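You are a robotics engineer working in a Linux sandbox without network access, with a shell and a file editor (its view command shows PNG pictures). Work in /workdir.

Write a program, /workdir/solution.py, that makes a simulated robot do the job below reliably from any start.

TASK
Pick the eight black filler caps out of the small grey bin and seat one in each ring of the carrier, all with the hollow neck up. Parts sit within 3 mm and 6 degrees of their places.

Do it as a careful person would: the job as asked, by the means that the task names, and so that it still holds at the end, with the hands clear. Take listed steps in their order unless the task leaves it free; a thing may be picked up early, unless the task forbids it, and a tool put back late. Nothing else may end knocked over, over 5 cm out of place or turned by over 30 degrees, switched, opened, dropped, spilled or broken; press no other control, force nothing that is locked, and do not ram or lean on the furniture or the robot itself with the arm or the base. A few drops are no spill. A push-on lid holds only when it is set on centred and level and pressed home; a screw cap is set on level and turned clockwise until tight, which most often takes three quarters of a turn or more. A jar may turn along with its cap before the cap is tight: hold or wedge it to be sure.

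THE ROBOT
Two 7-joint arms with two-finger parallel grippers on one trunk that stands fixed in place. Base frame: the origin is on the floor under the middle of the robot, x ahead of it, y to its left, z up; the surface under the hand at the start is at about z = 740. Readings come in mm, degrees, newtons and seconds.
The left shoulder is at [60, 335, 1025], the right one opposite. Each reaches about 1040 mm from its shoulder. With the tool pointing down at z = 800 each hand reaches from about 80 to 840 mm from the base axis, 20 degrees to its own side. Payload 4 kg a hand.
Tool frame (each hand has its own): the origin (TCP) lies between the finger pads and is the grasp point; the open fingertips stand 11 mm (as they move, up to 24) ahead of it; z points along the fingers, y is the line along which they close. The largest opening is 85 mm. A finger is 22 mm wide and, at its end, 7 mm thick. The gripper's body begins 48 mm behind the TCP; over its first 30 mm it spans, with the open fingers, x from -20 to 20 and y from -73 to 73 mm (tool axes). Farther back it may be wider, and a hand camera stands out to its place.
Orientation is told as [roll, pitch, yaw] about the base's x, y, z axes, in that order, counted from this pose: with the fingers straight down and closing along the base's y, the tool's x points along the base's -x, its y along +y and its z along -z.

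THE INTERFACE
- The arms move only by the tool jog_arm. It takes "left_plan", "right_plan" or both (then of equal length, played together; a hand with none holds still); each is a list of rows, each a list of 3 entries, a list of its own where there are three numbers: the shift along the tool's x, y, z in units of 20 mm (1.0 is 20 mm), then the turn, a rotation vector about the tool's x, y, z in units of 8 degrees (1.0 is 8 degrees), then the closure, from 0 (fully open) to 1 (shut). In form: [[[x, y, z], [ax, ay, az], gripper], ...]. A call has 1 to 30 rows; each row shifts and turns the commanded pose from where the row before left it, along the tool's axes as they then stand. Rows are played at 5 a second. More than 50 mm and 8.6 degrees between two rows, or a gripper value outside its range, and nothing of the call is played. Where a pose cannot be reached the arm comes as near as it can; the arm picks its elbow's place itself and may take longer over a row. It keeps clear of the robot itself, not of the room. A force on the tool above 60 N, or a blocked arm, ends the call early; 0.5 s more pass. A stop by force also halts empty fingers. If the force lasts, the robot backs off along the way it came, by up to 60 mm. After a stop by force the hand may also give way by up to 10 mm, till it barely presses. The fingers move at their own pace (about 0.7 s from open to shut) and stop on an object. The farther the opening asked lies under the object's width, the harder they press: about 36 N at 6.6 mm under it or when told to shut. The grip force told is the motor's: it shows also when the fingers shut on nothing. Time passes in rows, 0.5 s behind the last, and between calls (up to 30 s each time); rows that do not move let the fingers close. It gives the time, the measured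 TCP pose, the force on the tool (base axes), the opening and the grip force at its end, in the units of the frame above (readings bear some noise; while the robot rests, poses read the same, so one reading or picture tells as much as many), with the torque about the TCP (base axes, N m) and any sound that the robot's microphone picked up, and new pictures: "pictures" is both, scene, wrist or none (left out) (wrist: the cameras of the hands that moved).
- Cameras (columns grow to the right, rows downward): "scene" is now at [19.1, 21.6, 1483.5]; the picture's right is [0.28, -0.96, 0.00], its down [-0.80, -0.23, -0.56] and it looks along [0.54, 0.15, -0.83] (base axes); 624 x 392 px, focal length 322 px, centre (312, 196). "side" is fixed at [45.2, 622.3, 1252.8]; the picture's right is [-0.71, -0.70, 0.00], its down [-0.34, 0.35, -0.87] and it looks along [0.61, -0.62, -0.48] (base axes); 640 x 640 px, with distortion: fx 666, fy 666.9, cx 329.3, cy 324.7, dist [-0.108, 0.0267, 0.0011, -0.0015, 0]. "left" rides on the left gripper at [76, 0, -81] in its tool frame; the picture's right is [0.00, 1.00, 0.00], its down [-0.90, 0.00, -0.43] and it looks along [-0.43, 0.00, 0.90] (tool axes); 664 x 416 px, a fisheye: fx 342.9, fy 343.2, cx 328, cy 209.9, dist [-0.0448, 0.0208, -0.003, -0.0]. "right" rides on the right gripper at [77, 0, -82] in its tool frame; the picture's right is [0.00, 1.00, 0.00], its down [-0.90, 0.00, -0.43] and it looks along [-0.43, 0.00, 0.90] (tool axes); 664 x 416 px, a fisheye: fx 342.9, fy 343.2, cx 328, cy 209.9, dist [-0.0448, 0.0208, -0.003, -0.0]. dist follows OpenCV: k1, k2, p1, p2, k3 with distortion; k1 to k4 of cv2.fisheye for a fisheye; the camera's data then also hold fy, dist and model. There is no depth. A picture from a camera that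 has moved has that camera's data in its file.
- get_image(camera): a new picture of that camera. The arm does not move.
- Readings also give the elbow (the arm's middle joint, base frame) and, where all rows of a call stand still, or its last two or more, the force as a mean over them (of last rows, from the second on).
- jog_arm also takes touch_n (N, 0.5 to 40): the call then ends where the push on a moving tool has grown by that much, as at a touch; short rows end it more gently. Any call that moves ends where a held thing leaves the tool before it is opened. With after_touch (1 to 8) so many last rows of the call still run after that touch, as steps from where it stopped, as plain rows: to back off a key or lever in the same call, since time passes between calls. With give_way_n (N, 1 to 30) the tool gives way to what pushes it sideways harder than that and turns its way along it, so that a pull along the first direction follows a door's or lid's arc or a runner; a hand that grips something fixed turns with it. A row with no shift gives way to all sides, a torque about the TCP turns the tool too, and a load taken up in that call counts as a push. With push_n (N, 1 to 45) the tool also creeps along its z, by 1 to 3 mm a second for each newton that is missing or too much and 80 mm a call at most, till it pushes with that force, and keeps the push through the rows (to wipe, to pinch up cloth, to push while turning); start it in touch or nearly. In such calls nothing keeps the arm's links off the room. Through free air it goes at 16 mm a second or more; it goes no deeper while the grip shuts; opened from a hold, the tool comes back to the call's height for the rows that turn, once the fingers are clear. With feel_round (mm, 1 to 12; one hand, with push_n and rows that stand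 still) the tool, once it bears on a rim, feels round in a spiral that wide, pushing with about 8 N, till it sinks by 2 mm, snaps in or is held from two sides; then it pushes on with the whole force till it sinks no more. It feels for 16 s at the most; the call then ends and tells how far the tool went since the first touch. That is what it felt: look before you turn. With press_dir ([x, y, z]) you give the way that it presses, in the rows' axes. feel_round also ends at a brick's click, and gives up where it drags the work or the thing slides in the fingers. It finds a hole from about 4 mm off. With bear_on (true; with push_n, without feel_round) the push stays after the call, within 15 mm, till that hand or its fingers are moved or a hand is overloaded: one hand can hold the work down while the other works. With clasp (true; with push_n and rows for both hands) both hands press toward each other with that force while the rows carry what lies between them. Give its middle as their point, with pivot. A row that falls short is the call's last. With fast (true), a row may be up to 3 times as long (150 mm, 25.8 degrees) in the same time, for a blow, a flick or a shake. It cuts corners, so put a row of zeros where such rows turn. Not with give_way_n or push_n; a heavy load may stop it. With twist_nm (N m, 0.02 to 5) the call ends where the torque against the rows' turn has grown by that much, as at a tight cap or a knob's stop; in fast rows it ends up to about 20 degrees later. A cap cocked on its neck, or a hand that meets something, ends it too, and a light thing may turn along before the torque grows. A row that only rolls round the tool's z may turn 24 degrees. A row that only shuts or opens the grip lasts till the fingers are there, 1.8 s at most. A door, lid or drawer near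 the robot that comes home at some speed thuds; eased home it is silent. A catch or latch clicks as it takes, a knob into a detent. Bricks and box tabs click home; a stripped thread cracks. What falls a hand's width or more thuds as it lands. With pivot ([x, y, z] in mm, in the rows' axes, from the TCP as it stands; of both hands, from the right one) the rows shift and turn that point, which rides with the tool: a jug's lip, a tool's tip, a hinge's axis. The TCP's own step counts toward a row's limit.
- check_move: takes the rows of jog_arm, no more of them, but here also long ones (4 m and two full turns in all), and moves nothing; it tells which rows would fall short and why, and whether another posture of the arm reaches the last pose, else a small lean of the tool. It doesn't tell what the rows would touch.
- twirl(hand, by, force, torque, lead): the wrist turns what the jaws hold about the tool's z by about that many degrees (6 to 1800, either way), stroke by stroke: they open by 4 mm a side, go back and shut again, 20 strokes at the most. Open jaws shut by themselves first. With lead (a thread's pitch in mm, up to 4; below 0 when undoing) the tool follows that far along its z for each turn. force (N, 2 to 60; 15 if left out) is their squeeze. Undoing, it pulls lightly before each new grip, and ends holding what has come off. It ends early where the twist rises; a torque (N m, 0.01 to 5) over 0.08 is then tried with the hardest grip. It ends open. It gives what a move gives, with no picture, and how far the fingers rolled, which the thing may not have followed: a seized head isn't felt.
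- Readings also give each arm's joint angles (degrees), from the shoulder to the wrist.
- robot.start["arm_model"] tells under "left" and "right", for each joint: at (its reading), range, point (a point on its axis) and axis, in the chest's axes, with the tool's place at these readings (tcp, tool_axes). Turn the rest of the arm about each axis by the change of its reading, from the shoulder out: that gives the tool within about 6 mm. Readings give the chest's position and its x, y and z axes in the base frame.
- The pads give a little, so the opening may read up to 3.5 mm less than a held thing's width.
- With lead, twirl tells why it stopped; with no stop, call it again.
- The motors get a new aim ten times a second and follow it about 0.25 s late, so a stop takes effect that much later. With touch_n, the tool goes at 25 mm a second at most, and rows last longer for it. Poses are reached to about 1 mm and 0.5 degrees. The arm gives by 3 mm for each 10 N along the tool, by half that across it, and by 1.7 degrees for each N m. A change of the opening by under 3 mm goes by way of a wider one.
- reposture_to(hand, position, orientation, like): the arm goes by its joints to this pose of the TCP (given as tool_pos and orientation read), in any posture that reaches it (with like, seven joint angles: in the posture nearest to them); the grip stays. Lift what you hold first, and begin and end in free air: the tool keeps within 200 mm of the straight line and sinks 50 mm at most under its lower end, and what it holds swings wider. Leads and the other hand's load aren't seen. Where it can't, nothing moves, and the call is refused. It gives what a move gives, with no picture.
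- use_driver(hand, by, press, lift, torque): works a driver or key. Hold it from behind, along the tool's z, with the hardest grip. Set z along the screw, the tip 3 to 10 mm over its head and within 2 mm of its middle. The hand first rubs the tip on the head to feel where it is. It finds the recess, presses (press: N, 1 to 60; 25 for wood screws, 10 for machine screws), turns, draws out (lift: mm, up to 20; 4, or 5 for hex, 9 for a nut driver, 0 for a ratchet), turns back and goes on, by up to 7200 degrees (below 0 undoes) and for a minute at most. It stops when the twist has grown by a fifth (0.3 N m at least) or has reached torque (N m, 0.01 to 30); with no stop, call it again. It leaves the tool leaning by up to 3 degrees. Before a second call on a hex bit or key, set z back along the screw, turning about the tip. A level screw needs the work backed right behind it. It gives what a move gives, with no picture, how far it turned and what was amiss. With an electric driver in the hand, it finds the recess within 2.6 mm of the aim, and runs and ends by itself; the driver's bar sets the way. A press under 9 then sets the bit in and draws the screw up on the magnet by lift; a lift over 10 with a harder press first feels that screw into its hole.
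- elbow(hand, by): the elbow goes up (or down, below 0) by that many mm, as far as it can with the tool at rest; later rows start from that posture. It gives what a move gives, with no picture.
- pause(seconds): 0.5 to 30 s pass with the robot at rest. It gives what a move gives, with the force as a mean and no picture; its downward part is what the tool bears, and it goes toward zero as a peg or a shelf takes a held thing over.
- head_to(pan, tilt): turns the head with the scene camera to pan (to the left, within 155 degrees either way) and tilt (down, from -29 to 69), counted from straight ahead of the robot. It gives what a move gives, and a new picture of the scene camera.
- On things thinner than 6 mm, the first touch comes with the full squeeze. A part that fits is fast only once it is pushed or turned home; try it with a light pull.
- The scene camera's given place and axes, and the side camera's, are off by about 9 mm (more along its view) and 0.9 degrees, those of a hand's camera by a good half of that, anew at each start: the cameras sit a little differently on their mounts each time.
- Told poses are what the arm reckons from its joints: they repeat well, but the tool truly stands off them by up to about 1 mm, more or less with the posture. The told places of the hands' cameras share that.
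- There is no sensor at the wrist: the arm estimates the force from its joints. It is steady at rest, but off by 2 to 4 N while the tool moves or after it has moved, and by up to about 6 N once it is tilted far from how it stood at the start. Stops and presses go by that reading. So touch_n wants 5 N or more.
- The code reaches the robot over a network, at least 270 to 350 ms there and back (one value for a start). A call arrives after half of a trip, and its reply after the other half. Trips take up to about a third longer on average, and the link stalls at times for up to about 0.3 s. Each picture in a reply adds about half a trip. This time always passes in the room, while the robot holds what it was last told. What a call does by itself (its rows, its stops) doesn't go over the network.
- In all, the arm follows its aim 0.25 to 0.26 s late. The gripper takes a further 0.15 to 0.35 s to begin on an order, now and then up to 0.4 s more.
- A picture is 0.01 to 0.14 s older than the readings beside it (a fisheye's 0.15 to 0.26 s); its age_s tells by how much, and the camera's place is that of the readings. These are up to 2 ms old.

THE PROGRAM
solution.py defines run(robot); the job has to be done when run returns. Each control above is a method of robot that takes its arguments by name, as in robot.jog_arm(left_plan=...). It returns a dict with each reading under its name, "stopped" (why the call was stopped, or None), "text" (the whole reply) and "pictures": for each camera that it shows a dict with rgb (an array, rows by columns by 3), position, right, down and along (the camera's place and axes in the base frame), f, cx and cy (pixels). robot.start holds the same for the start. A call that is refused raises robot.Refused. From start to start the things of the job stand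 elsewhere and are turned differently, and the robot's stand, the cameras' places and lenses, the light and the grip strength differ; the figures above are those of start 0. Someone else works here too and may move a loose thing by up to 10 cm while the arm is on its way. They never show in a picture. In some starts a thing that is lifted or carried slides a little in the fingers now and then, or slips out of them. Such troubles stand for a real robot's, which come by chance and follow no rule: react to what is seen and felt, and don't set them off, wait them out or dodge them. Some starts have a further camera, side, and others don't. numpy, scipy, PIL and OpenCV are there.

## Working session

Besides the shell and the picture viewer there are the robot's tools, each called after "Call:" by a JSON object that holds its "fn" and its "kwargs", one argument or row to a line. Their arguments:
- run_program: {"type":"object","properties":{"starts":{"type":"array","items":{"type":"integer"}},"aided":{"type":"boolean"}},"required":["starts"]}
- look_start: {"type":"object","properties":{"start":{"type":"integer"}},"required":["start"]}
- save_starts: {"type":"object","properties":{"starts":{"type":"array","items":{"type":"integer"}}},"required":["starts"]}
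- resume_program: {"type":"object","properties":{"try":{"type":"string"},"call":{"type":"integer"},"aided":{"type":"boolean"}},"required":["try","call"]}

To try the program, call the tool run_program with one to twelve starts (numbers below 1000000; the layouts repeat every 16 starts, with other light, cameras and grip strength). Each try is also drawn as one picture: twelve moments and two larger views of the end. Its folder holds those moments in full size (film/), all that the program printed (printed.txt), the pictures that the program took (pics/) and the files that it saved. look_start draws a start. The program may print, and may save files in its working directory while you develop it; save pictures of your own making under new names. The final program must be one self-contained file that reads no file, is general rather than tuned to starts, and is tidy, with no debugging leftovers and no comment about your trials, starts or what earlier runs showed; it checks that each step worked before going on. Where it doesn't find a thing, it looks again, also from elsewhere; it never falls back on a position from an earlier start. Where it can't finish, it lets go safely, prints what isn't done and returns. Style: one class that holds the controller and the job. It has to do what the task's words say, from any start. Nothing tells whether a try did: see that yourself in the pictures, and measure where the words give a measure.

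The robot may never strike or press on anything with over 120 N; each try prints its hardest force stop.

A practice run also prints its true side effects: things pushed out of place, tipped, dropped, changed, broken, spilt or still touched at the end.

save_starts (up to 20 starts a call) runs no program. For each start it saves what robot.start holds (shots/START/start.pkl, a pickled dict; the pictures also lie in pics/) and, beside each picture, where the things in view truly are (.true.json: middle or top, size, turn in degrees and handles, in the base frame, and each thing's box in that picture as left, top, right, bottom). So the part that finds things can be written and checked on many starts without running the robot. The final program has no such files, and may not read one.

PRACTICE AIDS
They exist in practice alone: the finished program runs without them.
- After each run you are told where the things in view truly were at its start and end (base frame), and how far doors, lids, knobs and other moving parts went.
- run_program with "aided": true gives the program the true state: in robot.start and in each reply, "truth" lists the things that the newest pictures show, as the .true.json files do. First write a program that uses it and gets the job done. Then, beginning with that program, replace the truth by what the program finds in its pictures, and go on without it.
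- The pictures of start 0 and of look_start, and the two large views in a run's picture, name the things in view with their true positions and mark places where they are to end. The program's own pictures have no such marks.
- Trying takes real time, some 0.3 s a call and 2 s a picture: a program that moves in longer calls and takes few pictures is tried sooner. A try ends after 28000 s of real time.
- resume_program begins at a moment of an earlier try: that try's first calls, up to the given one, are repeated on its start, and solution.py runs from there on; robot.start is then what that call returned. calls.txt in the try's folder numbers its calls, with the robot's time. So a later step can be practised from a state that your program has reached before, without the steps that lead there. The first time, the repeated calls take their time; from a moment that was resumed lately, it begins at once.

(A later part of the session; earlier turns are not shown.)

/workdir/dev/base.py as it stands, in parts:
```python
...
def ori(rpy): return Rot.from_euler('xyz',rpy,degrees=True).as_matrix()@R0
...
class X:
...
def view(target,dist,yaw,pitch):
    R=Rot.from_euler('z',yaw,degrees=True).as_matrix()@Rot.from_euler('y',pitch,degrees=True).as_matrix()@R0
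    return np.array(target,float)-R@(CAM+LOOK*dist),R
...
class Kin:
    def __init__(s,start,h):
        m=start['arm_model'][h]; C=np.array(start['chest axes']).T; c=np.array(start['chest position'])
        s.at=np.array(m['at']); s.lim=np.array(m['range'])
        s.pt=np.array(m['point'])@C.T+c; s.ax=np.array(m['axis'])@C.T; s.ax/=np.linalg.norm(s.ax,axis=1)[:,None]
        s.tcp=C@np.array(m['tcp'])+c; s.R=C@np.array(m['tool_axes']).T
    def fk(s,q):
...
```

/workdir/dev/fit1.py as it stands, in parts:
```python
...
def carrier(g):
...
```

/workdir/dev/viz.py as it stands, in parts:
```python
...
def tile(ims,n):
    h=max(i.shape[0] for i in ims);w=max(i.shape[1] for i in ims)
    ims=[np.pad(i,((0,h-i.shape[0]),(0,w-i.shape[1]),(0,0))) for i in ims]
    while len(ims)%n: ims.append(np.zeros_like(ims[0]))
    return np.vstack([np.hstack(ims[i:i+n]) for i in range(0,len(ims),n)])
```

View /workdir/v/a.png

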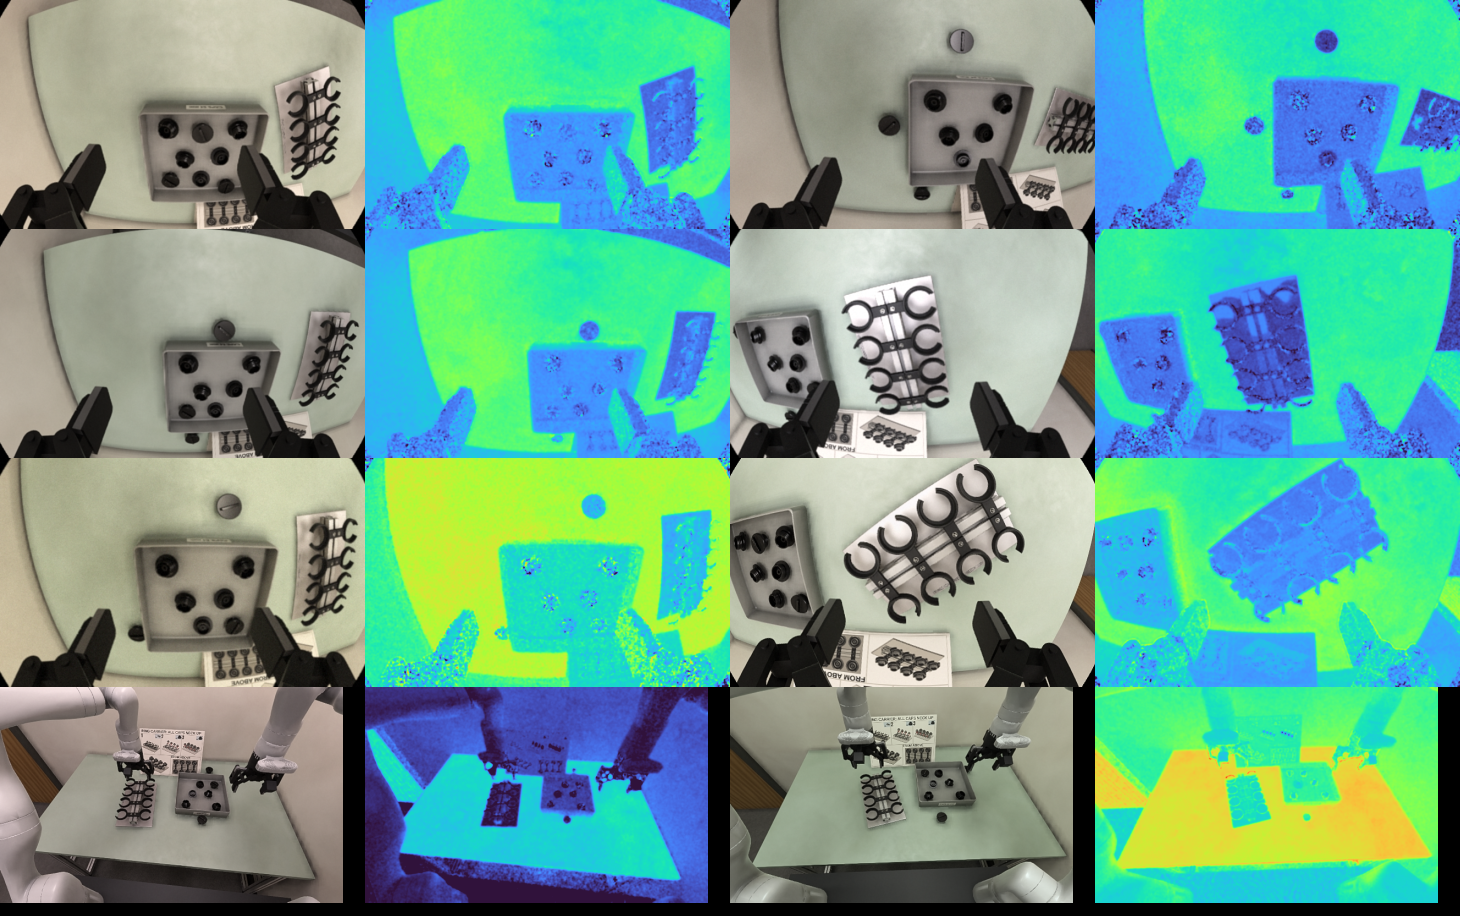

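```bash
cd /workdir; mkdir -p src; cat > src/p1_base.py <<'EOF'
"""Seat eight filler caps, neck up, in the rings of a carrier.

The hand cameras are calibrated on the finger pads and on the things in view.
Carrier, bin and caps are found by fitting their outlines to the pictures.
A cap that lies neck up is taken by the neck. Any other is taken by the flange
or the rib and turned over by passing it to the other hand.

Lengths are in mm, angles in degrees, and poses are 4 x 4 matrices.
"""

import warnings
from types import SimpleNamespace

import cv2
import numpy as np
from scipy import ndimage
from scipy.spatial.transform import Rotation

HANDS = ("left", "right")
OTHER = {"left": "right", "right": "left"}
SIDE = {"left": 1.0, "right": -1.0}
POINTING_DOWN = np.diag([-1.0, 1.0, -1.0, 1.0])
FULL_OPENING = 85.0
ROUGH_TABLE_Z = 740.0
TRAVEL_HEIGHT = 145.0  # of the TCP over the table

# A cap's frame: origin in its middle, z toward the neck's mouth, x along the rib.
CAP_END = 17.5
FLANGE_R, FLANGE_LOW, FLANGE_HIGH = 26.9, -8.6, -3.5
NECK_R, MOUTH_R = 19.1, 15.6
RIB_HALF = 3.0
RIB_LEAN = 18.4  # of a cap that rests on its rib and its flange's edge
SIDE_LEAN = 113.0  # of a cap that rests on its flange's and its neck's edge

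# The carrier's frame: origin under its middle, x along the rows.
RINGS = np.array([(x, y) for y in (-64.0, 64.0) for x in (-120.0, -40.0, 40.0, 120.0)])
RING_R, RING_WALL_R, LEDGE_R = 33.4, 29.2, 23.7
RING_LOW, LEDGE_Z, RING_HIGH = 48.8, 53.7, 63.0

BIN_HALF, BIN_HIGH, BIN_WALL, BIN_FLOOR = 150.0, 60.0, 3.0, 5.0

# The part of the table that is mapped, as cells.
CELL = 3.0
MAP_X, MAP_Y = np.arange(200.0, 1100.0, CELL), np.arange(-810.0, 810.0, CELL)


# --- Poses -------------------------------------------------------------------

def unit(v):
    return v / np.maximum(np.linalg.norm(v, axis=-1, keepdims=True), 1e-9)


def shift(x=0.0, y=0.0, z=0.0):
    """Translations; the arguments may be arrays."""
    offset = np.stack(np.broadcast_arrays(x, y, z), -1)
    pose = np.tile(np.eye(4), offset.shape[:-1] + (1, 1))
    pose[..., :3, 3] = offset
    return pose


def turn(x=0.0, y=0.0, z=0.0):
    """Rotations by rotation vectors; the arguments may be arrays."""
    vector = np.stack(np.broadcast_arrays(x, y, z), -1)
    pose = np.tile(np.eye(4), vector.shape[:-1] + (1, 1))
    matrices = Rotation.from_rotvec(vector.reshape(-1, 3), degrees=True).as_matrix()
    pose[..., :3, :3] = matrices.reshape(vector.shape + (3,))
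    return pose


def turn_between(a, b):
    """The rotation vector, in the axes of a, that turns pose a into pose b."""
    return Rotation.from_matrix(a[:3, :3].T @ b[:3, :3]).as_rotvec(degrees=True)


def to_world(pose, points):
    return points @ np.swapaxes(pose[..., :3, :3], -1, -2) + pose[..., None, :3, 3]


def to_local(pose, points):
    return (points - pose[:3, 3]) @ pose[:3, :3]


def distance(a, b):
    return np.linalg.norm(a[..., :3, 3] - b[..., :3, 3], axis=-1)


def axis_angle(a, b):
    """The angle between the z axes of two poses."""
    return np.degrees(np.arccos(np.clip((a[..., :3, 2] * b[..., :3, 2]).sum(-1), -1, 1)))


def combinations(*values):
    return [grid.ravel() for grid in np.meshgrid(*values, indexing="ij")]


def straight_path(start, goal, step=45.0, long_way=False):
    """Poses from start (left out) to goal; long_way rolls the other way round."""
    end_z = start[:3, :3].T @ goal[:3, 2]
    swing = unit(np.cross([0.0, 0.0, 1.0], end_z)) * axis_angle(start, goal)
    roll = turn_between(start @ turn(*swing), goal)[2]
    if long_way:
        roll -= 360.0 * np.sign(roll)
    count = max(1.0, distance(start, goal) / step, np.hypot(np.linalg.norm(swing), roll) / 8.2)
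    part = np.linspace(0.0, 1.0, int(np.ceil(count)) + 1)[1:]
    path = start @ turn(*np.outer(swing, part)) @ turn(z=roll * part)
    path[:, :3, 3] = start[:3, 3] + np.outer(part, goal[:3, 3] - start[:3, 3])
    return path


# --- The arms ----------------------------------------------------------------

def arm_model(start, hand):
    """An arm's joint axes and tool pose in the base frame, at the start's angles."""
    model = start["arm_model"][hand]
    chest = shift(*start["chest position"])
    chest[:3, :3] = np.transpose(start["chest axes"])
    tool = shift(*model["tcp"])
    tool[:3, :3] = Rotation.from_matrix(np.transpose(model["tool_axes"])).as_matrix()
    axes = unit(np.array(model["axis"]) @ chest[:3, :3].T)
    return SimpleNamespace(
        at=np.array(model["at"]), limits=np.array(model["range"]), tool=chest @ tool,
        points=to_world(chest, np.array(model["point"])), axes=axes,
        crosses=[np.cross(np.eye(3), axis) for axis in axes])


def forward(arm, angles):
    """Tool poses, joint places and joint axes for rows of joint angles."""
    change = np.radians(angles - arm.at)[..., None, None]
    link = np.tile(np.eye(4), (len(angles), 1, 1))
    points, axes = [], []
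    for i, cross in enumerate(arm.crosses):
        points.append(link[:, :3, :3] @ arm.points[i] + link[:, :3, 3])
        axes.append(link[:, :3, :3] @ arm.axes[i])
        link[:, :3, :3] = link[:, :3, :3] @ (
            np.eye(3) + np.sin(change[:, i]) * cross + (1 - np.cos(change[:, i])) * (cross @ cross))
        link[:, :3, 3] = points[-1] - link[:, :3, :3] @ arm.points[i]
    return link @ arm.tool, np.stack(points, 1), np.stack(axes, 1)


def inverse(arm, goals, angles, rounds, elbow_up=False):
    """Joint angles for tool poses by least joint motion, and what is left short."""
    for _ in range(rounds):
        tools, points, axes = forward(arm, angles)
        twist = Rotation.from_matrix(goals[:, :3, :3] @ np.swapaxes(tools[:, :3, :3], 1, 2))
        error = np.hstack([(goals - tools)[:, :3, 3] / 300, twist.as_rotvec()])
        columns = np.concatenate([np.cross(axes, tools[:, None, :3, 3] - points) / 300, axes], 2)
        if elbow_up:
            columns[:, 2] = 0
        normal = np.swapaxes(columns, 1, 2) @ columns + 1e-3 * np.eye(6)
        step = (columns @ np.linalg.solve(normal, error[..., None]))[..., 0]
        angles = angles + np.degrees(step / np.maximum(1, 2 * np.abs(step).max(1, keepdims=True)))
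    return angles, 300 * np.linalg.norm(error, axis=1)


def joint_room(arm, angles):
    """How far the joint nearest to an end of its range is from it."""
    return np.minimum(angles - arm.limits[:, 0], arm.limits[:, 1] - angles).min(-1)


def postures(arm, goals):
    """Elbow-up joint angles for tool poses, and their joint room (-99: out of reach)."""
    length = np.linalg.norm(arm.tool[:3, 3] - arm.points[5])
    wrist = goals[:, :3, 3] - length * goals[:, :3, 2] - arm.points[1]
    angles = np.tile([0.0, 45.0, 0.0, 75.0, 0.0, 65.0, 0.0], (len(goals), 1))
    angles[:, 0] = np.degrees(np.arctan2(wrist[:, 1], wrist[:, 0])) * arm.axes[0, 2]
    tools = forward(arm, angles)[0]
    across = goals[:, :3, 0]
    angles[:, 6] = (np.sign(arm.axes[6] @ arm.tool[:3, 2]) * np.degrees(np.arctan2(
        (across * tools[:, :3, 1]).sum(1), (across * tools[:, :3, 0]).sum(1))))
    angles, short = inverse(arm, goals, angles, 14, elbow_up=True)
    angles = (angles + 180) % 360 - 180
    return angles, np.where(short < 1.0, joint_room(arm, angles), -99.0)


# --- Shapes ------------------------------------------------------------------
# A shape is made of upright tubes (x, y, low z, high z, inner r, outer r) and of
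# boxes (low corner, high corner). Its edges are rows of a point and a tangent.

def shape(tubes=(), boxes=(), edges=(), flanks=(), mouth=None):
    return SimpleNamespace(tubes=list(tubes), boxes=np.array(boxes, float).reshape(-1, 2, 3),
                           edges=list(edges), flanks=flanks, mouth=mouth)


def circle(x, y, z, radius, count, first=0.0, last=360.0):
    angle = np.radians(first + (last - first) * (np.arange(count) + 0.5) / count)
    cos, sin = np.cos(angle), np.sin(angle)
    return np.stack([x + radius * cos, y + radius * sin, z + 0 * cos, -sin, cos, 0 * cos], 1)


def segment(start, end, count):
    start, end = np.array(start, float), np.array(end, float)
    part = (np.arange(count)[:, None] + 0.5) / count
    return np.hstack([start + part * (end - start), np.tile(unit(end - start), (count, 1))])


def cap_shape():
    rims = [(FLANGE_LOW, FLANGE_R), (FLANGE_HIGH, FLANGE_R), (15.0, NECK_R), (CAP_END, 17.4)]
    return shape(
        tubes=[(0, 0, FLANGE_LOW, FLANGE_HIGH, 0, FLANGE_R), (0, 0, FLANGE_HIGH, 3, 0, 18.2),
               (0, 0, 3, 15, 0, NECK_R), (0, 0, 15, CAP_END, 0, 17.4)],
        edges=[circle(0, 0, z, radius, 48) for z, radius in rims],
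        flanks=[(FLANGE_LOW, FLANGE_HIGH, FLANGE_R, 2), (4, 14, NECK_R, 4)],
        mouth=circle(0, 0, CAP_END, MOUTH_R, 32))


def carrier_shape():
    tubes, edges = [], []
    rims = [(RING_LOW, RING_R), (RING_LOW, LEDGE_R), (LEDGE_Z, LEDGE_R),
            (RING_HIGH, RING_WALL_R), (RING_HIGH, RING_R)]
    for x, y in RINGS:
        gap = 90 * np.sign(y)
        tubes += [(x, y, RING_LOW, LEDGE_Z, LEDGE_R, RING_R),
                  (x, y, LEDGE_Z, RING_HIGH, RING_WALL_R, RING_R)]
        edges += [circle(x, y, z, radius, 24, gap + 48, gap + 312) for z, radius in rims]
    arms = [((x - 11, -33, 46), (x + 11, 33, 57)) for x in RINGS[:4, 0]]
    return shape(tubes, arms, edges)


def bin_shape():
    outer, inner, boxes, edges = BIN_HALF, BIN_HALF - BIN_WALL, [], []
    for low, high in ((-outer, -inner), (inner, outer)):
        boxes += [((low, -outer, 0), (high, outer, BIN_HIGH)),
                  ((-outer, low, 0), (outer, high, BIN_HIGH))]
    for side in (-outer, outer):
        edges += [segment((side, 15 - outer, BIN_HIGH), (side, outer - 15, BIN_HIGH), 40),
                  segment((15 - outer, side, BIN_HIGH), (outer - 15, side, BIN_HIGH), 40)]
    return shape(boxes=boxes + [((-outer, -outer, 0), (outer, outer, BIN_FLOOR))], edges=edges)


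def fingertip(opening):
    """How far the fingertips stand ahead of the TCP: they swing on links."""
    return 11.0 + 0.93 * (np.sqrt(57.1 ** 2 - (opening / 2 - 4.9) ** 2) - 43.0)


def gripper_shape(opening):
    """Pads, their backs and the knuckles, then the links and the body."""
    tip, boxes = fingertip(opening), []
    for half, inner, outer, near, far in ((11, 0, 6.5, 0, 38), (7.5, 6.5, 13.5, 6, 42),
                                          (14, 0, 33, 41, 58)):
        inner, outer = opening / 2 + inner, opening / 2 + outer
        boxes += [((-half, inner, tip - far), (half, outer, tip - near)),
                  ((-half, -outer, tip - far), (half, -inner, tip - near))]
    return shape([(0, 0, -150, -78, 0, 42)], boxes + [((-20, -73, -90), (20, 73, tip - 56))])


def pads_shape(opening):
    tip, edges = fingertip(opening), []
    for y in (-opening / 2, opening / 2):
        edges += [segment((-6, y, tip), (6, y, tip), 12),
                  segment((-11, y, tip - 5), (-11, y, tip - 33), 20)]
    return shape(boxes=gripper_shape(opening).boxes[:2], edges=edges)


def hand_spheres(opening):
    """Spheres (x, y, z, radius) in the tool frame that outline the hand and its camera."""
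    spheres = []
    for low, high in gripper_shape(opening).boxes:
        for x, y in zip(*combinations((low[0], high[0]), (low[1], high[1]))):
            spheres += [(x, y, z, 0) for z in np.linspace(low[2], high[2], 7)]
        for x in (low[0], high[0]):
            count = int((high[1] - low[1]) / 7) + 2
            spheres += [(x, y, high[2], 0) for y in np.linspace(low[1], high[1], count)[1:-1]]
    spheres += [(0, 0, z, 48) for z in range(-100, -320, -35)]
    spheres += [(80, 0, -92, 32), (50, 0, -115, 25), (-50, 0, -115, 30),
                (52, -25, -165, 30), (52, 25, -165, 30)]
    return np.array(spheres, float)


CAP, CARRIER, BIN = cap_shape(), carrier_shape(), bin_shape()
CARRIER_BASE = shape(boxes=[((-165, -100, 0), (165, 100, 6)), ((-150, -20, 6), (150, 20, 46))])
CAP_BULK = shape([(0, 0, -CAP_END, FLANGE_LOW, 0, 21)] + CAP.tubes)


def thing(form, pose):
    return SimpleNamespace(form=form, pose=pose)


def gap_to(form, pose, points):
    """The signed distance from points to a shape."""
    local = to_local(pose, points)
    gap = np.full(points.shape[:-1], np.inf)
    for x, y, low, high, inner, outer in form.tubes:
        radius = np.hypot(local[..., 0] - x, local[..., 1] - y)
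        across = np.maximum(radius - outer, inner - radius) if inner else radius - outer
        along = np.maximum(low - local[..., 2], local[..., 2] - high)
        gap = np.minimum(gap, np.hypot(np.maximum(across, 0), np.maximum(along, 0))
                         + np.minimum(np.maximum(across, along), 0))
    for low, high in form.boxes:
        out = np.maximum(low - local, local - high)
        gap = np.minimum(gap, np.linalg.norm(np.maximum(out, 0), axis=-1)
                         + np.minimum(out.max(-1), 0))
    return gap


def sight_meets(form, pose, eye, points, limit=np.inf, grow=0.0):
    """Which lines of sight meet a shape; with limit=1, only before they reach the points."""
    eye = to_local(pose, eye)
    sight = to_local(pose, points) - eye
    sight[np.abs(sight) < 1e-6] = 1e-6
    met = np.zeros(len(sight), bool)
    for x, y, low, high, inner, outer in form.tubes:
        ends = (np.array([[low - grow], [high + grow]]) - eye[2]) / sight[:, 2]
        enter, leave = np.maximum(ends.min(0), 0), np.minimum(ends.max(0), limit)
        origin = eye[:2] - (x, y)
        a, b = (sight[:, :2] ** 2).sum(1), sight[:, :2] @ origin
        at = np.stack([np.minimum(np.maximum(-b / a, enter), leave), enter, leave])
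        radius = np.sqrt(np.abs(a * at * at + 2 * b * at + origin @ origin))
        met |= (enter <= leave) & (radius[0] <= outer + grow) & (radius.max(0) >= inner - grow)
    for low, high in form.boxes:
        first, second = (low - grow - eye) / sight, (high + grow - eye) / sight
        met |= (np.maximum(np.minimum(first, second).max(1), 0)
                <= np.minimum(np.maximum(first, second).min(1), limit))
    return met


def outline(form, pose, eye):
    """Points of a shape's outline as seen from eye, and their normals from dark to light.

    The third result marks the points of a cap's mouth, which lie inside the outline.
    """
    local_eye, edges = to_local(pose, eye), list(form.edges)
    for low, high, radius, count in form.flanks:
        spread = np.arccos(radius / max(np.hypot(*local_eye[:2]), radius))
        for angle in np.arctan2(local_eye[1], local_eye[0]) + np.array([-spread, spread]):
            x, y = radius * np.cos(angle), radius * np.sin(angle)
            edges.append(segment((x, y, low), (x, y, high), count))
    edges = np.vstack(edges)
    count = len(edges)
    if form.mouth is not None and local_eye[2] - CAP_END > 0.4 * np.linalg.norm(local_eye):
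        edges = np.vstack([edges, form.mouth])
    inside = np.arange(len(edges)) >= count
    points = to_world(pose, edges[:, :3])
    normals = unit(np.cross(points - eye, edges[:, 3:] @ pose[:3, :3].T))
    ahead = sight_meets(form, pose, eye, points + 0.3 * normals)
    behind = sight_meets(form, pose, eye, points - 0.3 * normals)
    normals[ahead & ~inside] *= -1
    keep = (ahead != behind) | inside
    return points[keep], normals[keep], inside[keep]


# --- Pictures ----------------------------------------------------------------

def project(view, points):
    """Pixels of points in a fisheye view."""
    local = to_local(view.pose, points)
    radius = np.maximum(np.hypot(local[..., 0], local[..., 1]), 1e-9)
    angle = np.minimum(np.arctan2(radius, local[..., 2]), 1.6)
    bent = angle * np.polyval(view.lens, angle * angle)
    return local[..., :2] * (bent / radius)[..., None] * view.focal + view.centre


def sights(view, pixels):
    """Points 1 mm from the camera on the lines of sight of pixels."""
    flat = (pixels - view.centre) / view.focal
    angle = bent = np.maximum(np.linalg.norm(flat, axis=-1, keepdims=True), 1e-9)
    for _ in range(5):
        angle = bent / np.polyval(view.lens, angle * angle)
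    return to_world(view.pose, np.hstack([flat * np.sin(angle) / bent, np.cos(angle)]))


def sample(image, pixels):
    """An image's values at pixels; 0 outside it."""
    flat = pixels.reshape(-1, 2)
    rows = np.vstack([flat, np.zeros((-len(flat) % 256 + 256, 2))]).astype(np.float32)
    values = cv2.remap(image, rows.reshape(-1, 256, 2), None, cv2.INTER_LINEAR)
    return values.ravel()[:len(flat)].reshape(pixels.shape[:-1])


def coarse_mask(view, test):
    """A picture-sized mask from a test of the line of sight of every fourth pixel."""
    height, width = view.grey.shape
    rows, columns = combinations(np.arange(1.5, height, 4), np.arange(1.5, width, 4))
    mask = test(sights(view, np.stack([columns, rows], 1))).reshape(len(np.unique(rows)), -1)
    return cv2.resize(mask.astype(np.float32), (width, height))


def nearest_edges(view, image, points, normals, reach):
    """The rising edge across each outline point, within reach pixels.

    Gives its offset in pixels, its contrast, and the pixels per mm along the normal.
    """
    pixels = project(view, points)
    tangents = unit(np.cross(normals, points - view.pose[:3, 3]))
    along = unit(project(view, points + tangents) - pixels)
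    across = along[:, ::-1] * (-1, 1)
    scale = ((project(view, points + normals) - pixels) * across).sum(1)
    across *= np.sign(scale)[:, None]
    steps = np.arange(-reach - 1, reach + 1.1, 0.5)
    line = pixels[:, None] + across[:, None] * steps[:, None]
    profile = sum(sample(image, line + side * along[:, None]) for side in (-1, 0, 1)) / 3
    slope, steps = profile[:, 2:] - profile[:, :-2], steps[1:-1]
    best = np.argmax((slope * np.exp(-0.5 * (steps / reach) ** 2))[:, 1:-1], 1) + 1
    before, peak, after = (slope[np.arange(len(best)), best + i] for i in (-1, 0, 1))
    fine = np.clip((before - after) / np.minimum(before - 2 * peak + after, -1e-6), -2, 2) / 4
    level = profile[np.arange(len(best)), best + 1]
    return steps[best] + fine, peak / (np.abs(level) + 12), np.abs(scale)


def edge_score(view, points, normals, width):
    """How plainly, from 0 to 1, the picture turns from dark to light at outline points."""
    inner = sample(view.grey, project(view, points - width * normals))
    outer = sample(view.grey, project(view, points + width * normals))
    return np.clip((outer - inner) / (outer + inner + 24) / 0.3, -0.5, 1)


def map_points(z):
    return np.stack(np.broadcast_arrays(MAP_X[:, None], MAP_Y, z), -1)


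def best_match(layer, pattern, yaws):
    """Slide and turn pattern(x, y) over a map: the best score, x, y and yaw."""
    span = np.arange(-75, 76) * CELL
    grid = np.stack(np.broadcast_arrays(span[:, None], span, 0.0), -1)
    matches = []
    for yaw in yaws:
        local = to_local(turn(z=yaw), grid)
        kernel = pattern(local[..., 0], local[..., 1]).astype(np.float32)
        kernel /= np.where(kernel > 0, (kernel > 0).sum(), (kernel < 0).sum())
        score = cv2.filter2D(layer.astype(np.float32), -1, kernel.astype(np.float32),
                             borderType=cv2.BORDER_CONSTANT)
        i, j = np.unravel_index(score.argmax(), score.shape)
        matches.append((score[i, j], MAP_X[i], MAP_Y[j], yaw))
    return max(matches)


def carrier_pattern(x, y):
    """1 on the carrier's rings and arms, -1 on the light ground beside them."""
    radius = np.min([np.hypot(x - ring_x, y - ring_y) for ring_x, ring_y in RINGS], 0)
    from_arm = np.min([np.abs(x - ring_x) for ring_x in RINGS[:4, 0]], 0)
    dark = ((radius > LEDGE_R) & (radius < RING_R) & (np.abs(y) < 88)
            | (from_arm < 9) & (np.abs(y) < 33))
    light = (radius > RING_R + 4) & (radius < RING_R + 14) & ((from_arm > 15) | (np.abs(y) > 64))
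    return dark * 1.0 - light


def bin_pattern(x, y):
    """1 just inside the bin's rim, -1 just outside it."""
    out = np.maximum(np.abs(x), np.abs(y)) - BIN_HALF
    return ((out < 0) & (out > -60)) * 1.0 - ((out > 0) & (out < 30))
EOF
cat > dev/collect.py <<'EOF'
def run(robot):
    x=X(robot); T0=time.time(); L=[dict(robot.start)]
    def go(goals,g=0.):
        rows={h:[] for h in goals}
        for h,(p,yaws) in goals.items():
            p0,Ra=x.pose(h); p=np.array(p,float)
            for i,yw in enumerate(yaws):
                pp=p0+(p-p0)/(len(yaws)-i); rows[h]+=x.rows(h,pp,ori([0,0,yw]),g,45,8.2,p0,Ra); p0,Ra=pp,ori([0,0,yw])
        n=max(len(r) for r in rows.values())+3
        for h in rows: rows[h]+=[[[0,0,0],[0,0,0],g]]*(n-len(rows[h]))
        x.last=robot.jog_arm(**{h+'_plan':r for h,r in rows.items()},pictures='wrist'); L.append(x.last)
    tr={t['name']:np.array(t['centre']) for t in robot.start['truth']}
    c,b=tr['ring carrier'],tr['small parts bin']
    go({'left':([c[0],c[1]-30,1000],[90]),'right':([b[0]-20,b[1]-50,1000],[-90])})
    go({'left':([c[0],c[1]+60,980],[180,270]),'right':([b[0]-20,b[1]-90,1000],[-180,-270])})
    x.last=robot.pause(seconds=1); L.append(x.last)
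    pickle.dump(L,open('log.pkl','wb'))
    print('real',T0,time.time(),x.last['t'])
EOF
cat dev/base.py dev/collect.py > solution.py
```

```text
(no output)
```

Call:
{"fn": "run_program", "kwargs": {
  "starts": [1,2,5,6,7,9,12,13,14,15,19,26],
  "aided": true
}}

```text
start 1: the program ran to its end; ended at 12 s after 3 calls; force stops 0; side effects: none; picture: runs/006_start1/film.png
truly, at the start (base frame, mm): ring carrier middle [640.0, 290.0, 772.0], turned 177.0 degrees; black filler cap middle [588.0, -22.0, 762.0], turned -70.0 degrees; black filler cap middle [486.0, 123.0, 757.0], turned -96.0 degrees; black filler cap middle [584.0, -200.0, 762.0], turned 160.0 degrees; black filler cap middle [671.0, -59.0, 762.0], turned 70.0 degrees; black filler cap middle [679.0, -157.0, 762.0], turned -140.0 degrees; black filler cap middle [773.0, 117.0, 757.0], turned -37.0 degrees; black filler cap middle [756.0, -108.0, 762.0], turned 115.0 degrees; black filler cap middle [769.0, -307.0, 757.0], turned -67.0 degrees; small parts bin middle [672.0, -110.0, 770.0], turned -90.0 degrees
truly, at the end (base frame, mm): ring carrier middle [640.0, 290.0, 772.0], turned 177.0 degrees; black filler cap middle [588.0, -22.0, 762.0], turned -70.0 degrees; black filler cap middle [486.0, 123.0, 757.0], turned -96.0 degrees; black filler cap middle [584.0, -200.0, 762.0], turned 160.0 degrees; black filler cap middle [671.0, -59.0, 762.0], turned 70.0 degrees; black filler cap middle [679.0, -157.0, 762.0], turned -140.0 degrees; black filler cap middle [773.0, 117.0, 757.0], turned -37.0 degrees; black filler cap middle [756.0, -108.0, 762.0], turned 115.0 degrees; black filler cap middle [769.0, -307.0, 757.0], turned -67.0 degrees; small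 parts bin middle [672.0, -110.0, 770.0], turned -90.0 degrees; leaflet middle [945.0, 115.0, 873.0], turned -88.0 degrees
real 1798030985.1544256 1798031001.8280163 11.9

start 2: the program ran to its end; ended at 12 s after 3 calls; force stops 0; side effects: none; picture: runs/006_start2/film.png
truly, at the start (base frame, mm): ring carrier middle [612.0, 370.0, 772.0], turned -111.0 degrees; black filler cap middle [538.0, 28.0, 762.0], turned -70.0 degrees; black filler cap middle [842.0, -144.0, 757.0], turned -149.0 degrees; black filler cap middle [534.0, -150.0, 762.0], turned 160.0 degrees; black filler cap middle [621.0, -10.0, 762.0], turned 70.0 degrees; black filler cap middle [628.0, -108.0, 762.0], turned -140.0 degrees; black filler cap middle [710.0, 29.0, 762.0], turned -20.0 degrees; black filler cap middle [706.0, -58.0, 762.0], turned 115.0 degrees; black filler cap middle [481.0, -257.0, 757.0], turned 126.0 degrees; small parts bin middle [622.0, -60.0, 770.0], turned -90.0 degrees; leaflet middle [892.0, 150.0, 873.0], turned -91.0 degrees
truly, at the end (base frame, mm): ring carrier middle [612.0, 370.0, 772.0], turned -111.0 degrees; black filler cap middle [538.0, 28.0, 762.0], turned -70.0 degrees; black filler cap middle [842.0, -144.0, 757.0], turned -149.0 degrees; black filler cap middle [534.0, -150.0, 762.0], turned 160.0 degrees; black filler cap middle [621.0, -10.0, 762.0], turned 70.0 degrees; black filler cap middle [628.0, -108.0, 762.0], turned -140.0 degrees; black filler cap middle [710.0, 29.0, 762.0], turned -20.0 degrees; black filler cap middle [706.0, -58.0, 762.0], turned 115.0 degrees; black filler cap middle [481.0, -257.0, 757.0], turned 126.0 degrees; small parts bin middle [622.0, -60.0, 770.0], turned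 -90.0 degrees; leaflet middle [892.0, 150.0, 873.0], turned -91.0 degrees
real 1798030946.31522 1798030963.220768 12.0

start 5: the program ran to its end; ended at 12 s after 3 calls; force stops 0; side effects: none; picture: runs/006_start5/film.png
truly, at the start (base frame, mm): ring carrier middle [604.0, 271.0, 772.0], turned 83.0 degrees; black filler cap middle [538.0, -72.0, 762.0], turned -70.0 degrees; black filler cap middle [394.0, -197.0, 757.0], turned 0.0 degrees; black filler cap middle [534.0, -250.0, 762.0], turned 160.0 degrees; black filler cap middle [621.0, -109.0, 762.0], turned 70.0 degrees; black filler cap middle [629.0, -207.0, 762.0], turned -140.0 degrees; black filler cap middle [854.0, -268.0, 757.0], turned -94.0 degrees; black filler cap middle [706.0, -158.0, 762.0], turned 115.0 degrees; black filler cap middle [598.0, -357.0, 757.0], turned -46.0 degrees; small parts bin middle [622.0, -160.0, 770.0], turned -90.0 degrees
truly, at the end (base frame, mm): ring carrier middle [604.0, 271.0, 772.0], turned 83.0 degrees; black filler cap middle [538.0, -72.0, 762.0], turned -70.0 degrees; black filler cap middle [394.0, -197.0, 757.0], turned 0.0 degrees; black filler cap middle [534.0, -250.0, 762.0], turned 160.0 degrees; black filler cap middle [621.0, -109.0, 762.0], turned 70.0 degrees; black filler cap middle [629.0, -207.0, 762.0], turned -140.0 degrees; black filler cap middle [854.0, -268.0, 757.0], turned -94.0 degrees; black filler cap middle [706.0, -158.0, 762.0], turned 115.0 degrees; black filler cap middle [598.0, -357.0, 757.0], turned -46.0 degrees; small parts bin middle [622.0, -160.0, 770.0], turned -90.0 degrees; leaflet middle [897.0, 61.0, 873.0], turned -90.0 degrees
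real 1798030989.4587586 1798031005.2094266 12.0

start 6: the program ran to its end; ended at 12 s after 3 calls; force stops 0; side effects: none; picture: runs/006_start6/film.png
truly, at the start (base frame, mm): ring carrier middle [593.0, 242.0, 772.0], turned 101.0 degrees; black filler cap middle [538.0, -72.0, 762.0], turned -70.0 degrees; black filler cap middle [504.0, -154.0, 762.0], turned -7.0 degrees; black filler cap middle [534.0, -250.0, 762.0], turned 160.0 degrees; black filler cap middle [621.0, -109.0, 762.0], turned 70.0 degrees; black filler cap middle [629.0, -207.0, 762.0], turned -140.0 degrees; black filler cap middle [737.0, -47.0, 762.0], turned 143.0 degrees; black filler cap middle [706.0, -158.0, 762.0], turned 115.0 degrees; black filler cap middle [708.0, -248.0, 762.0], turned 50.0 degrees; small parts bin middle [622.0, -160.0, 770.0], turned -90.0 degrees; leaflet middle [887.0, 50.0, 873.0], turned -90.0 degrees
truly, at the end (base frame, mm): ring carrier middle [593.0, 242.0, 772.0], turned 101.0 degrees; black filler cap middle [538.0, -72.0, 762.0], turned -70.0 degrees; black filler cap middle [504.0, -154.0, 762.0], turned -7.0 degrees; black filler cap middle [534.0, -250.0, 762.0], turned 160.0 degrees; black filler cap middle [621.0, -109.0, 762.0], turned 70.0 degrees; black filler cap middle [629.0, -207.0, 762.0], turned -140.0 degrees; black filler cap middle [737.0, -47.0, 762.0], turned 143.0 degrees; black filler cap middle [706.0, -158.0, 762.0], turned 115.0 degrees; black filler cap middle [708.0, -248.0, 762.0], turned 50.0 degrees; small parts bin middle [622.0, -160.0, 770.0], turned -90.0 degrees; leaflet middle [887.0, 50.0, 873.0], turned -90.0 degrees
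real 1798030982.9358265 1798030999.854555 12.0

start 7: the program ran to its end; ended at 12 s after 3 calls; force stops 0; side effects: none; picture: runs/006_start7/film.png
truly, at the start (base frame, mm): ring carrier middle [585.0, 264.0, 772.0], turned -176.0 degrees; black filler cap middle [588.0, -22.0, 762.0], turned -70.0 degrees; black filler cap middle [488.0, -113.0, 757.0], turned 53.0 degrees; black filler cap middle [584.0, -200.0, 762.0], turned 160.0 degrees; black filler cap middle [671.0, -60.0, 762.0], turned 70.0 degrees; black filler cap middle [679.0, -158.0, 762.0], turned -140.0 degrees; black filler cap middle [910.0, -176.0, 757.0], turned 14.0 degrees; black filler cap middle [756.0, -108.0, 762.0], turned 115.0 degrees; black filler cap middle [758.0, -198.0, 762.0], turned 50.0 degrees; small parts bin middle [672.0, -110.0, 770.0], turned -90.0 degrees
truly, at the end (base frame, mm): ring carrier middle [585.0, 264.0, 772.0], turned -176.0 degrees; black filler cap middle [588.0, -22.0, 762.0], turned -70.0 degrees; black filler cap middle [488.0, -113.0, 757.0], turned 53.0 degrees; black filler cap middle [584.0, -200.0, 762.0], turned 160.0 degrees; black filler cap middle [671.0, -60.0, 762.0], turned 70.0 degrees; black filler cap middle [679.0, -158.0, 762.0], turned -140.0 degrees; black filler cap middle [910.0, -176.0, 757.0], turned 14.0 degrees; black filler cap middle [756.0, -108.0, 762.0], turned 115.0 degrees; black filler cap middle [758.0, -198.0, 762.0], turned 50.0 degrees; small parts bin middle [672.0, -110.0, 770.0], turned -90.0 degrees; leaflet middle [937.0, 100.0, 873.0], turned -90.0 degrees
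real 1798030952.8929377 1798030969.2322066 12.0

start 9: the program ran to its end; ended at 6 s after 3 calls; force stops 0; side effects: none; picture: runs/006_start9/film.png
truly, at the start (base frame, mm): ring carrier middle [585.0, 92.0, 772.0], turned 12.0 degrees; black filler cap middle [538.0, -172.0, 762.0], turned -70.0 degrees; black filler cap middle [517.0, -450.0, 757.0], turned 85.0 degrees; black filler cap middle [534.0, -350.0, 762.0], turned 160.0 degrees; black filler cap middle [621.0, -209.0, 762.0], turned 70.0 degrees; black filler cap middle [629.0, -307.0, 762.0], turned -140.0 degrees; black filler cap middle [710.0, -171.0, 762.0], turned -20.0 degrees; black filler cap middle [706.0, -258.0, 762.0], turned 115.0 degrees; black filler cap middle [872.0, -345.0, 757.0], turned -80.0 degrees; small parts bin middle [622.0, -260.0, 770.0], turned -90.0 degrees
truly, at the end (base frame, mm): ring carrier middle [585.0, 92.0, 772.0], turned 12.0 degrees; black filler cap middle [538.0, -172.0, 762.0], turned -70.0 degrees; black filler cap middle [517.0, -450.0, 757.0], turned 85.0 degrees; black filler cap middle [534.0, -350.0, 762.0], turned 160.0 degrees; black filler cap middle [621.0, -209.0, 762.0], turned 70.0 degrees; black filler cap middle [629.0, -307.0, 762.0], turned -140.0 degrees; black filler cap middle [710.0, -171.0, 762.0], turned -20.0 degrees; black filler cap middle [706.0, -258.0, 762.0], turned 115.0 degrees; black filler cap middle [872.0, -345.0, 757.0], turned -80.0 degrees; small parts bin middle [622.0, -260.0, 770.0], turned -90.0 degrees; leaflet middle [894.0, -49.0, 873.0], turned -89.0 degrees
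real 1798030949.3705006 1798030962.9820898 6.0

start 12: the program ran to its end; ended at 12 s after 3 calls; force stops 0; side effects: none; picture: runs/006_start12/film.png
truly, at the start (base frame, mm): ring carrier middle [543.0, 95.0, 772.0], turned 14.0 degrees; black filler cap middle [538.0, -172.0, 762.0], turned -70.0 degrees; black filler cap middle [401.0, -220.0, 757.0], turned 109.0 degrees; black filler cap middle [534.0, -350.0, 762.0], turned 160.0 degrees; black filler cap middle [621.0, -209.0, 762.0], turned 70.0 degrees; black filler cap middle [629.0, -307.0, 762.0], turned -140.0 degrees; black filler cap middle [710.0, -171.0, 762.0], turned -20.0 degrees; black filler cap middle [706.0, -258.0, 762.0], turned 115.0 degrees; black filler cap middle [740.0, -440.0, 757.0], turned -84.0 degrees; small parts bin middle [622.0, -260.0, 770.0], turned -90.0 degrees
truly, at the end (base frame, mm): ring carrier middle [543.0, 95.0, 772.0], turned 14.0 degrees; black filler cap middle [538.0, -172.0, 762.0], turned -70.0 degrees; black filler cap middle [401.0, -220.0, 757.0], turned 109.0 degrees; black filler cap middle [534.0, -350.0, 762.0], turned 160.0 degrees; black filler cap middle [621.0, -209.0, 762.0], turned 70.0 degrees; black filler cap middle [629.0, -307.0, 762.0], turned -140.0 degrees; black filler cap middle [710.0, -171.0, 762.0], turned -20.0 degrees; black filler cap middle [706.0, -258.0, 762.0], turned 115.0 degrees; black filler cap middle [740.0, -440.0, 757.0], turned -84.0 degrees; small parts bin middle [622.0, -260.0, 770.0], turned -90.0 degrees; leaflet middle [894.0, -36.0, 873.0], turned -88.0 degrees
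real 1798030914.853557 1798030933.1743321 12.1

start 13: the program ran to its end; ended at 12 s after 3 calls; force stops 0; side effects: none; picture: runs/006_start13/film.png
truly, at the start (base frame, mm): ring carrier middle [633.0, 373.0, 772.0], turned 105.0 degrees; black filler cap middle [588.0, -22.0, 762.0], turned -70.0 degrees; black filler cap middle [487.0, -82.0, 757.0], turned 22.0 degrees; black filler cap middle [584.0, -200.0, 762.0], turned 160.0 degrees; black filler cap middle [671.0, -59.0, 762.0], turned 70.0 degrees; black filler cap middle [679.0, -157.0, 762.0], turned -140.0 degrees; black filler cap middle [760.0, -21.0, 762.0], turned -20.0 degrees; black filler cap middle [756.0, -108.0, 762.0], turned 115.0 degrees; black filler cap middle [758.0, -198.0, 762.0], turned 50.0 degrees; small parts bin middle [672.0, -110.0, 770.0], turned -90.0 degrees
truly, at the end (base frame, mm): ring carrier middle [633.0, 373.0, 772.0], turned 105.0 degrees; black filler cap middle [588.0, -22.0, 762.0], turned -70.0 degrees; black filler cap middle [487.0, -82.0, 757.0], turned 22.0 degrees; black filler cap middle [584.0, -200.0, 762.0], turned 160.0 degrees; black filler cap middle [671.0, -59.0, 762.0], turned 70.0 degrees; black filler cap middle [679.0, -157.0, 762.0], turned -140.0 degrees; black filler cap middle [760.0, -21.0, 762.0], turned -20.0 degrees; black filler cap middle [756.0, -108.0, 762.0], turned 115.0 degrees; black filler cap middle [758.0, -198.0, 762.0], turned 50.0 degrees; small parts bin middle [672.0, -110.0, 770.0], turned -90.0 degrees
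real 1798030985.8815424 1798031001.8292418 12.0

start 14: the program ran to its end; ended at 12 s after 3 calls; force stops 0; side effects: none; picture: runs/006_start14/film.png
truly, at the start (base frame, mm): ring carrier middle [563.0, 159.0, 772.0], turned 126.0 degrees; black filler cap middle [538.0, -172.0, 762.0], turned -70.0 degrees; black filler cap middle [543.0, -264.0, 762.0], turned 25.0 degrees; black filler cap middle [534.0, -350.0, 762.0], turned 160.0 degrees; black filler cap middle [621.0, -209.0, 762.0], turned 70.0 degrees; black filler cap middle [629.0, -307.0, 762.0], turned -140.0 degrees; black filler cap middle [710.0, -171.0, 762.0], turned -20.0 degrees; black filler cap middle [706.0, -258.0, 762.0], turned 115.0 degrees; black filler cap middle [580.0, -448.0, 757.0], turned 178.0 degrees; small parts bin middle [622.0, -260.0, 770.0], turned -90.0 degrees; leaflet middle [898.0, 6.0, 873.0], turned -90.0 degrees
truly, at the end (base frame, mm): ring carrier middle [563.0, 159.0, 772.0], turned 126.0 degrees; black filler cap middle [538.0, -172.0, 762.0], turned -70.0 degrees; black filler cap middle [543.0, -264.0, 762.0], turned 25.0 degrees; black filler cap middle [534.0, -350.0, 762.0], turned 160.0 degrees; black filler cap middle [621.0, -209.0, 762.0], turned 70.0 degrees; black filler cap middle [629.0, -307.0, 762.0], turned -140.0 degrees; black filler cap middle [710.0, -171.0, 762.0], turned -20.0 degrees; black filler cap middle [706.0, -258.0, 762.0], turned 115.0 degrees; black filler cap middle [580.0, -448.0, 757.0], turned 178.0 degrees; small parts bin middle [622.0, -260.0, 770.0], turned -90.0 degrees; leaflet middle [898.0, 6.0, 873.0], turned -90.0 degrees
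real 1798030915.0838406 1798030932.5353339 11.8

start 15: the program ran to its end; ended at 12 s after 3 calls; force stops 0; side effects: none; picture: runs/006_start15/film.png
truly, at the start (base frame, mm): ring carrier middle [563.0, 249.0, 772.0], turned 91.0 degrees; black filler cap middle [538.0, -72.0, 762.0], turned -70.0 degrees; black filler cap middle [382.0, -106.0, 757.0], turned 118.0 degrees; black filler cap middle [534.0, -250.0, 762.0], turned 160.0 degrees; black filler cap middle [621.0, -109.0, 762.0], turned 70.0 degrees; black filler cap middle [629.0, -207.0, 762.0], turned -140.0 degrees; black filler cap middle [660.0, 25.0, 757.0], turned -66.0 degrees; black filler cap middle [706.0, -158.0, 762.0], turned 115.0 degrees; black filler cap middle [726.0, -259.0, 762.0], turned -119.0 degrees; small parts bin middle [622.0, -160.0, 770.0], turned -90.0 degrees
truly, at the end (base frame, mm): ring carrier middle [563.0, 249.0, 772.0], turned 91.0 degrees; black filler cap middle [538.0, -72.0, 762.0], turned -70.0 degrees; black filler cap middle [382.0, -106.0, 757.0], turned 118.0 degrees; black filler cap middle [534.0, -250.0, 762.0], turned 160.0 degrees; black filler cap middle [621.0, -109.0, 762.0], turned 70.0 degrees; black filler cap middle [629.0, -207.0, 762.0], turned -140.0 degrees; black filler cap middle [660.0, 25.0, 757.0], turned -66.0 degrees; black filler cap middle [706.0, -158.0, 762.0], turned 115.0 degrees; black filler cap middle [726.0, -259.0, 762.0], turned -119.0 degrees; small parts bin middle [622.0, -160.0, 770.0], turned -90.0 degrees; leaflet middle [892.0, 49.0, 873.0], turned -92.0 degrees
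real 1798030948.989289 1798030967.5894222 12.1

start 19: the program ran to its end; ended at 12 s after 3 calls; force stops 0; side effects: none; picture: runs/006_start19/film.png
truly, at the start (base frame, mm): ring carrier middle [587.0, 321.0, 772.0], turned 73.0 degrees; black filler cap middle [538.0, -72.0, 762.0], turned -70.0 degrees; black filler cap middle [543.0, -164.0, 762.0], turned 25.0 degrees; black filler cap middle [534.0, -250.0, 762.0], turned 160.0 degrees; black filler cap middle [621.0, -109.0, 762.0], turned 70.0 degrees; black filler cap middle [629.0, -207.0, 762.0], turned -140.0 degrees; black filler cap middle [578.0, 65.0, 757.0], turned 140.0 degrees; black filler cap middle [706.0, -158.0, 762.0], turned 115.0 degrees; black filler cap middle [382.0, -269.0, 757.0], turned -117.0 degrees; small parts bin middle [622.0, -160.0, 770.0], turned -90.0 degrees
truly, at the end (base frame, mm): ring carrier middle [587.0, 321.0, 772.0], turned 73.0 degrees; black filler cap middle [538.0, -72.0, 762.0], turned -70.0 degrees; black filler cap middle [543.0, -164.0, 762.0], turned 25.0 degrees; black filler cap middle [534.0, -250.0, 762.0], turned 160.0 degrees; black filler cap middle [621.0, -109.0, 762.0], turned 70.0 degrees; black filler cap middle [629.0, -207.0, 762.0], turned -140.0 degrees; black filler cap middle [578.0, 65.0, 757.0], turned 140.0 degrees; black filler cap middle [706.0, -158.0, 762.0], turned 115.0 degrees; black filler cap middle [382.0, -269.0, 757.0], turned -117.0 degrees; small parts bin middle [622.0, -160.0, 770.0], turned -90.0 degrees; leaflet middle [889.0, 83.0, 873.0], turned -90.0 degrees
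real 1798030912.6038475 1798030929.4807813 12.0

start 26: the program ran to its end; ended at 12 s after 3 calls; force stops 0; side effects: none; picture: runs/006_start26/film.png
truly, at the start (base frame, mm): ring carrier middle [551.0, 261.0, 772.0], turned -28.0 degrees; black filler cap middle [538.0, -22.0, 762.0], turned -70.0 degrees; black filler cap middle [407.0, -36.0, 757.0], turned 163.0 degrees; black filler cap middle [534.0, -199.0, 762.0], turned 160.0 degrees; black filler cap middle [621.0, -59.0, 762.0], turned 70.0 degrees; black filler cap middle [629.0, -157.0, 762.0], turned -140.0 degrees; black filler cap middle [710.0, -21.0, 762.0], turned -20.0 degrees; black filler cap middle [706.0, -108.0, 762.0], turned 115.0 degrees; black filler cap middle [619.0, -295.0, 757.0], turned 94.0 degrees; small parts bin middle [622.0, -110.0, 770.0], turned -90.0 degrees
truly, at the end (base frame, mm): ring carrier middle [551.0, 261.0, 772.0], turned -28.0 degrees; black filler cap middle [538.0, -22.0, 762.0], turned -70.0 degrees; black filler cap middle [407.0, -36.0, 757.0], turned 163.0 degrees; black filler cap middle [534.0, -199.0, 762.0], turned 160.0 degrees; black filler cap middle [621.0, -59.0, 762.0], turned 70.0 degrees; black filler cap middle [629.0, -157.0, 762.0], turned -140.0 degrees; black filler cap middle [710.0, -21.0, 762.0], turned -20.0 degrees; black filler cap middle [706.0, -108.0, 762.0], turned 115.0 degrees; black filler cap middle [619.0, -295.0, 757.0], turned 94.0 degrees; small parts bin middle [622.0, -110.0, 770.0], turned -90.0 degrees; leaflet middle [886.0, 118.0, 873.0], turned -90.0 degrees
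real 1798030915.4374707 1798030932.9044356 11.9
```

```bash
cd /workdir; grep real runs/0*/printed.txt | tail -12
```

```text
runs/006_start1/printed.txt:real 1798030985.1544256 1798031001.8280163 11.9
runs/006_start12/printed.txt:real 1798030914.853557 1798030933.1743321 12.1
runs/006_start13/printed.txt:real 1798030985.8815424 1798031001.8292418 12.0
runs/006_start14/printed.txt:real 1798030915.0838406 1798030932.5353339 11.8
runs/006_start15/printed.txt:real 1798030948.989289 1798030967.5894222 12.1
runs/006_start19/printed.txt:real 1798030912.6038475 1798030929.4807813 12.0
runs/006_start2/printed.txt:real 1798030946.31522 1798030963.220768 12.0
runs/006_start26/printed.txt:real 1798030915.4374707 1798030932.9044356 11.9
runs/006_start5/printed.txt:real 1798030989.4587586 1798031005.2094266 12.0
runs/006_start6/printed.txt:real 1798030982.9358265 1798030999.854555 12.0
runs/006_start7/printed.txt:real 1798030952.8929377 1798030969.2322066 12.0
runs/006_start9/printed.txt:real 1798030949.3705006 1798030962.9820898 6.0
```

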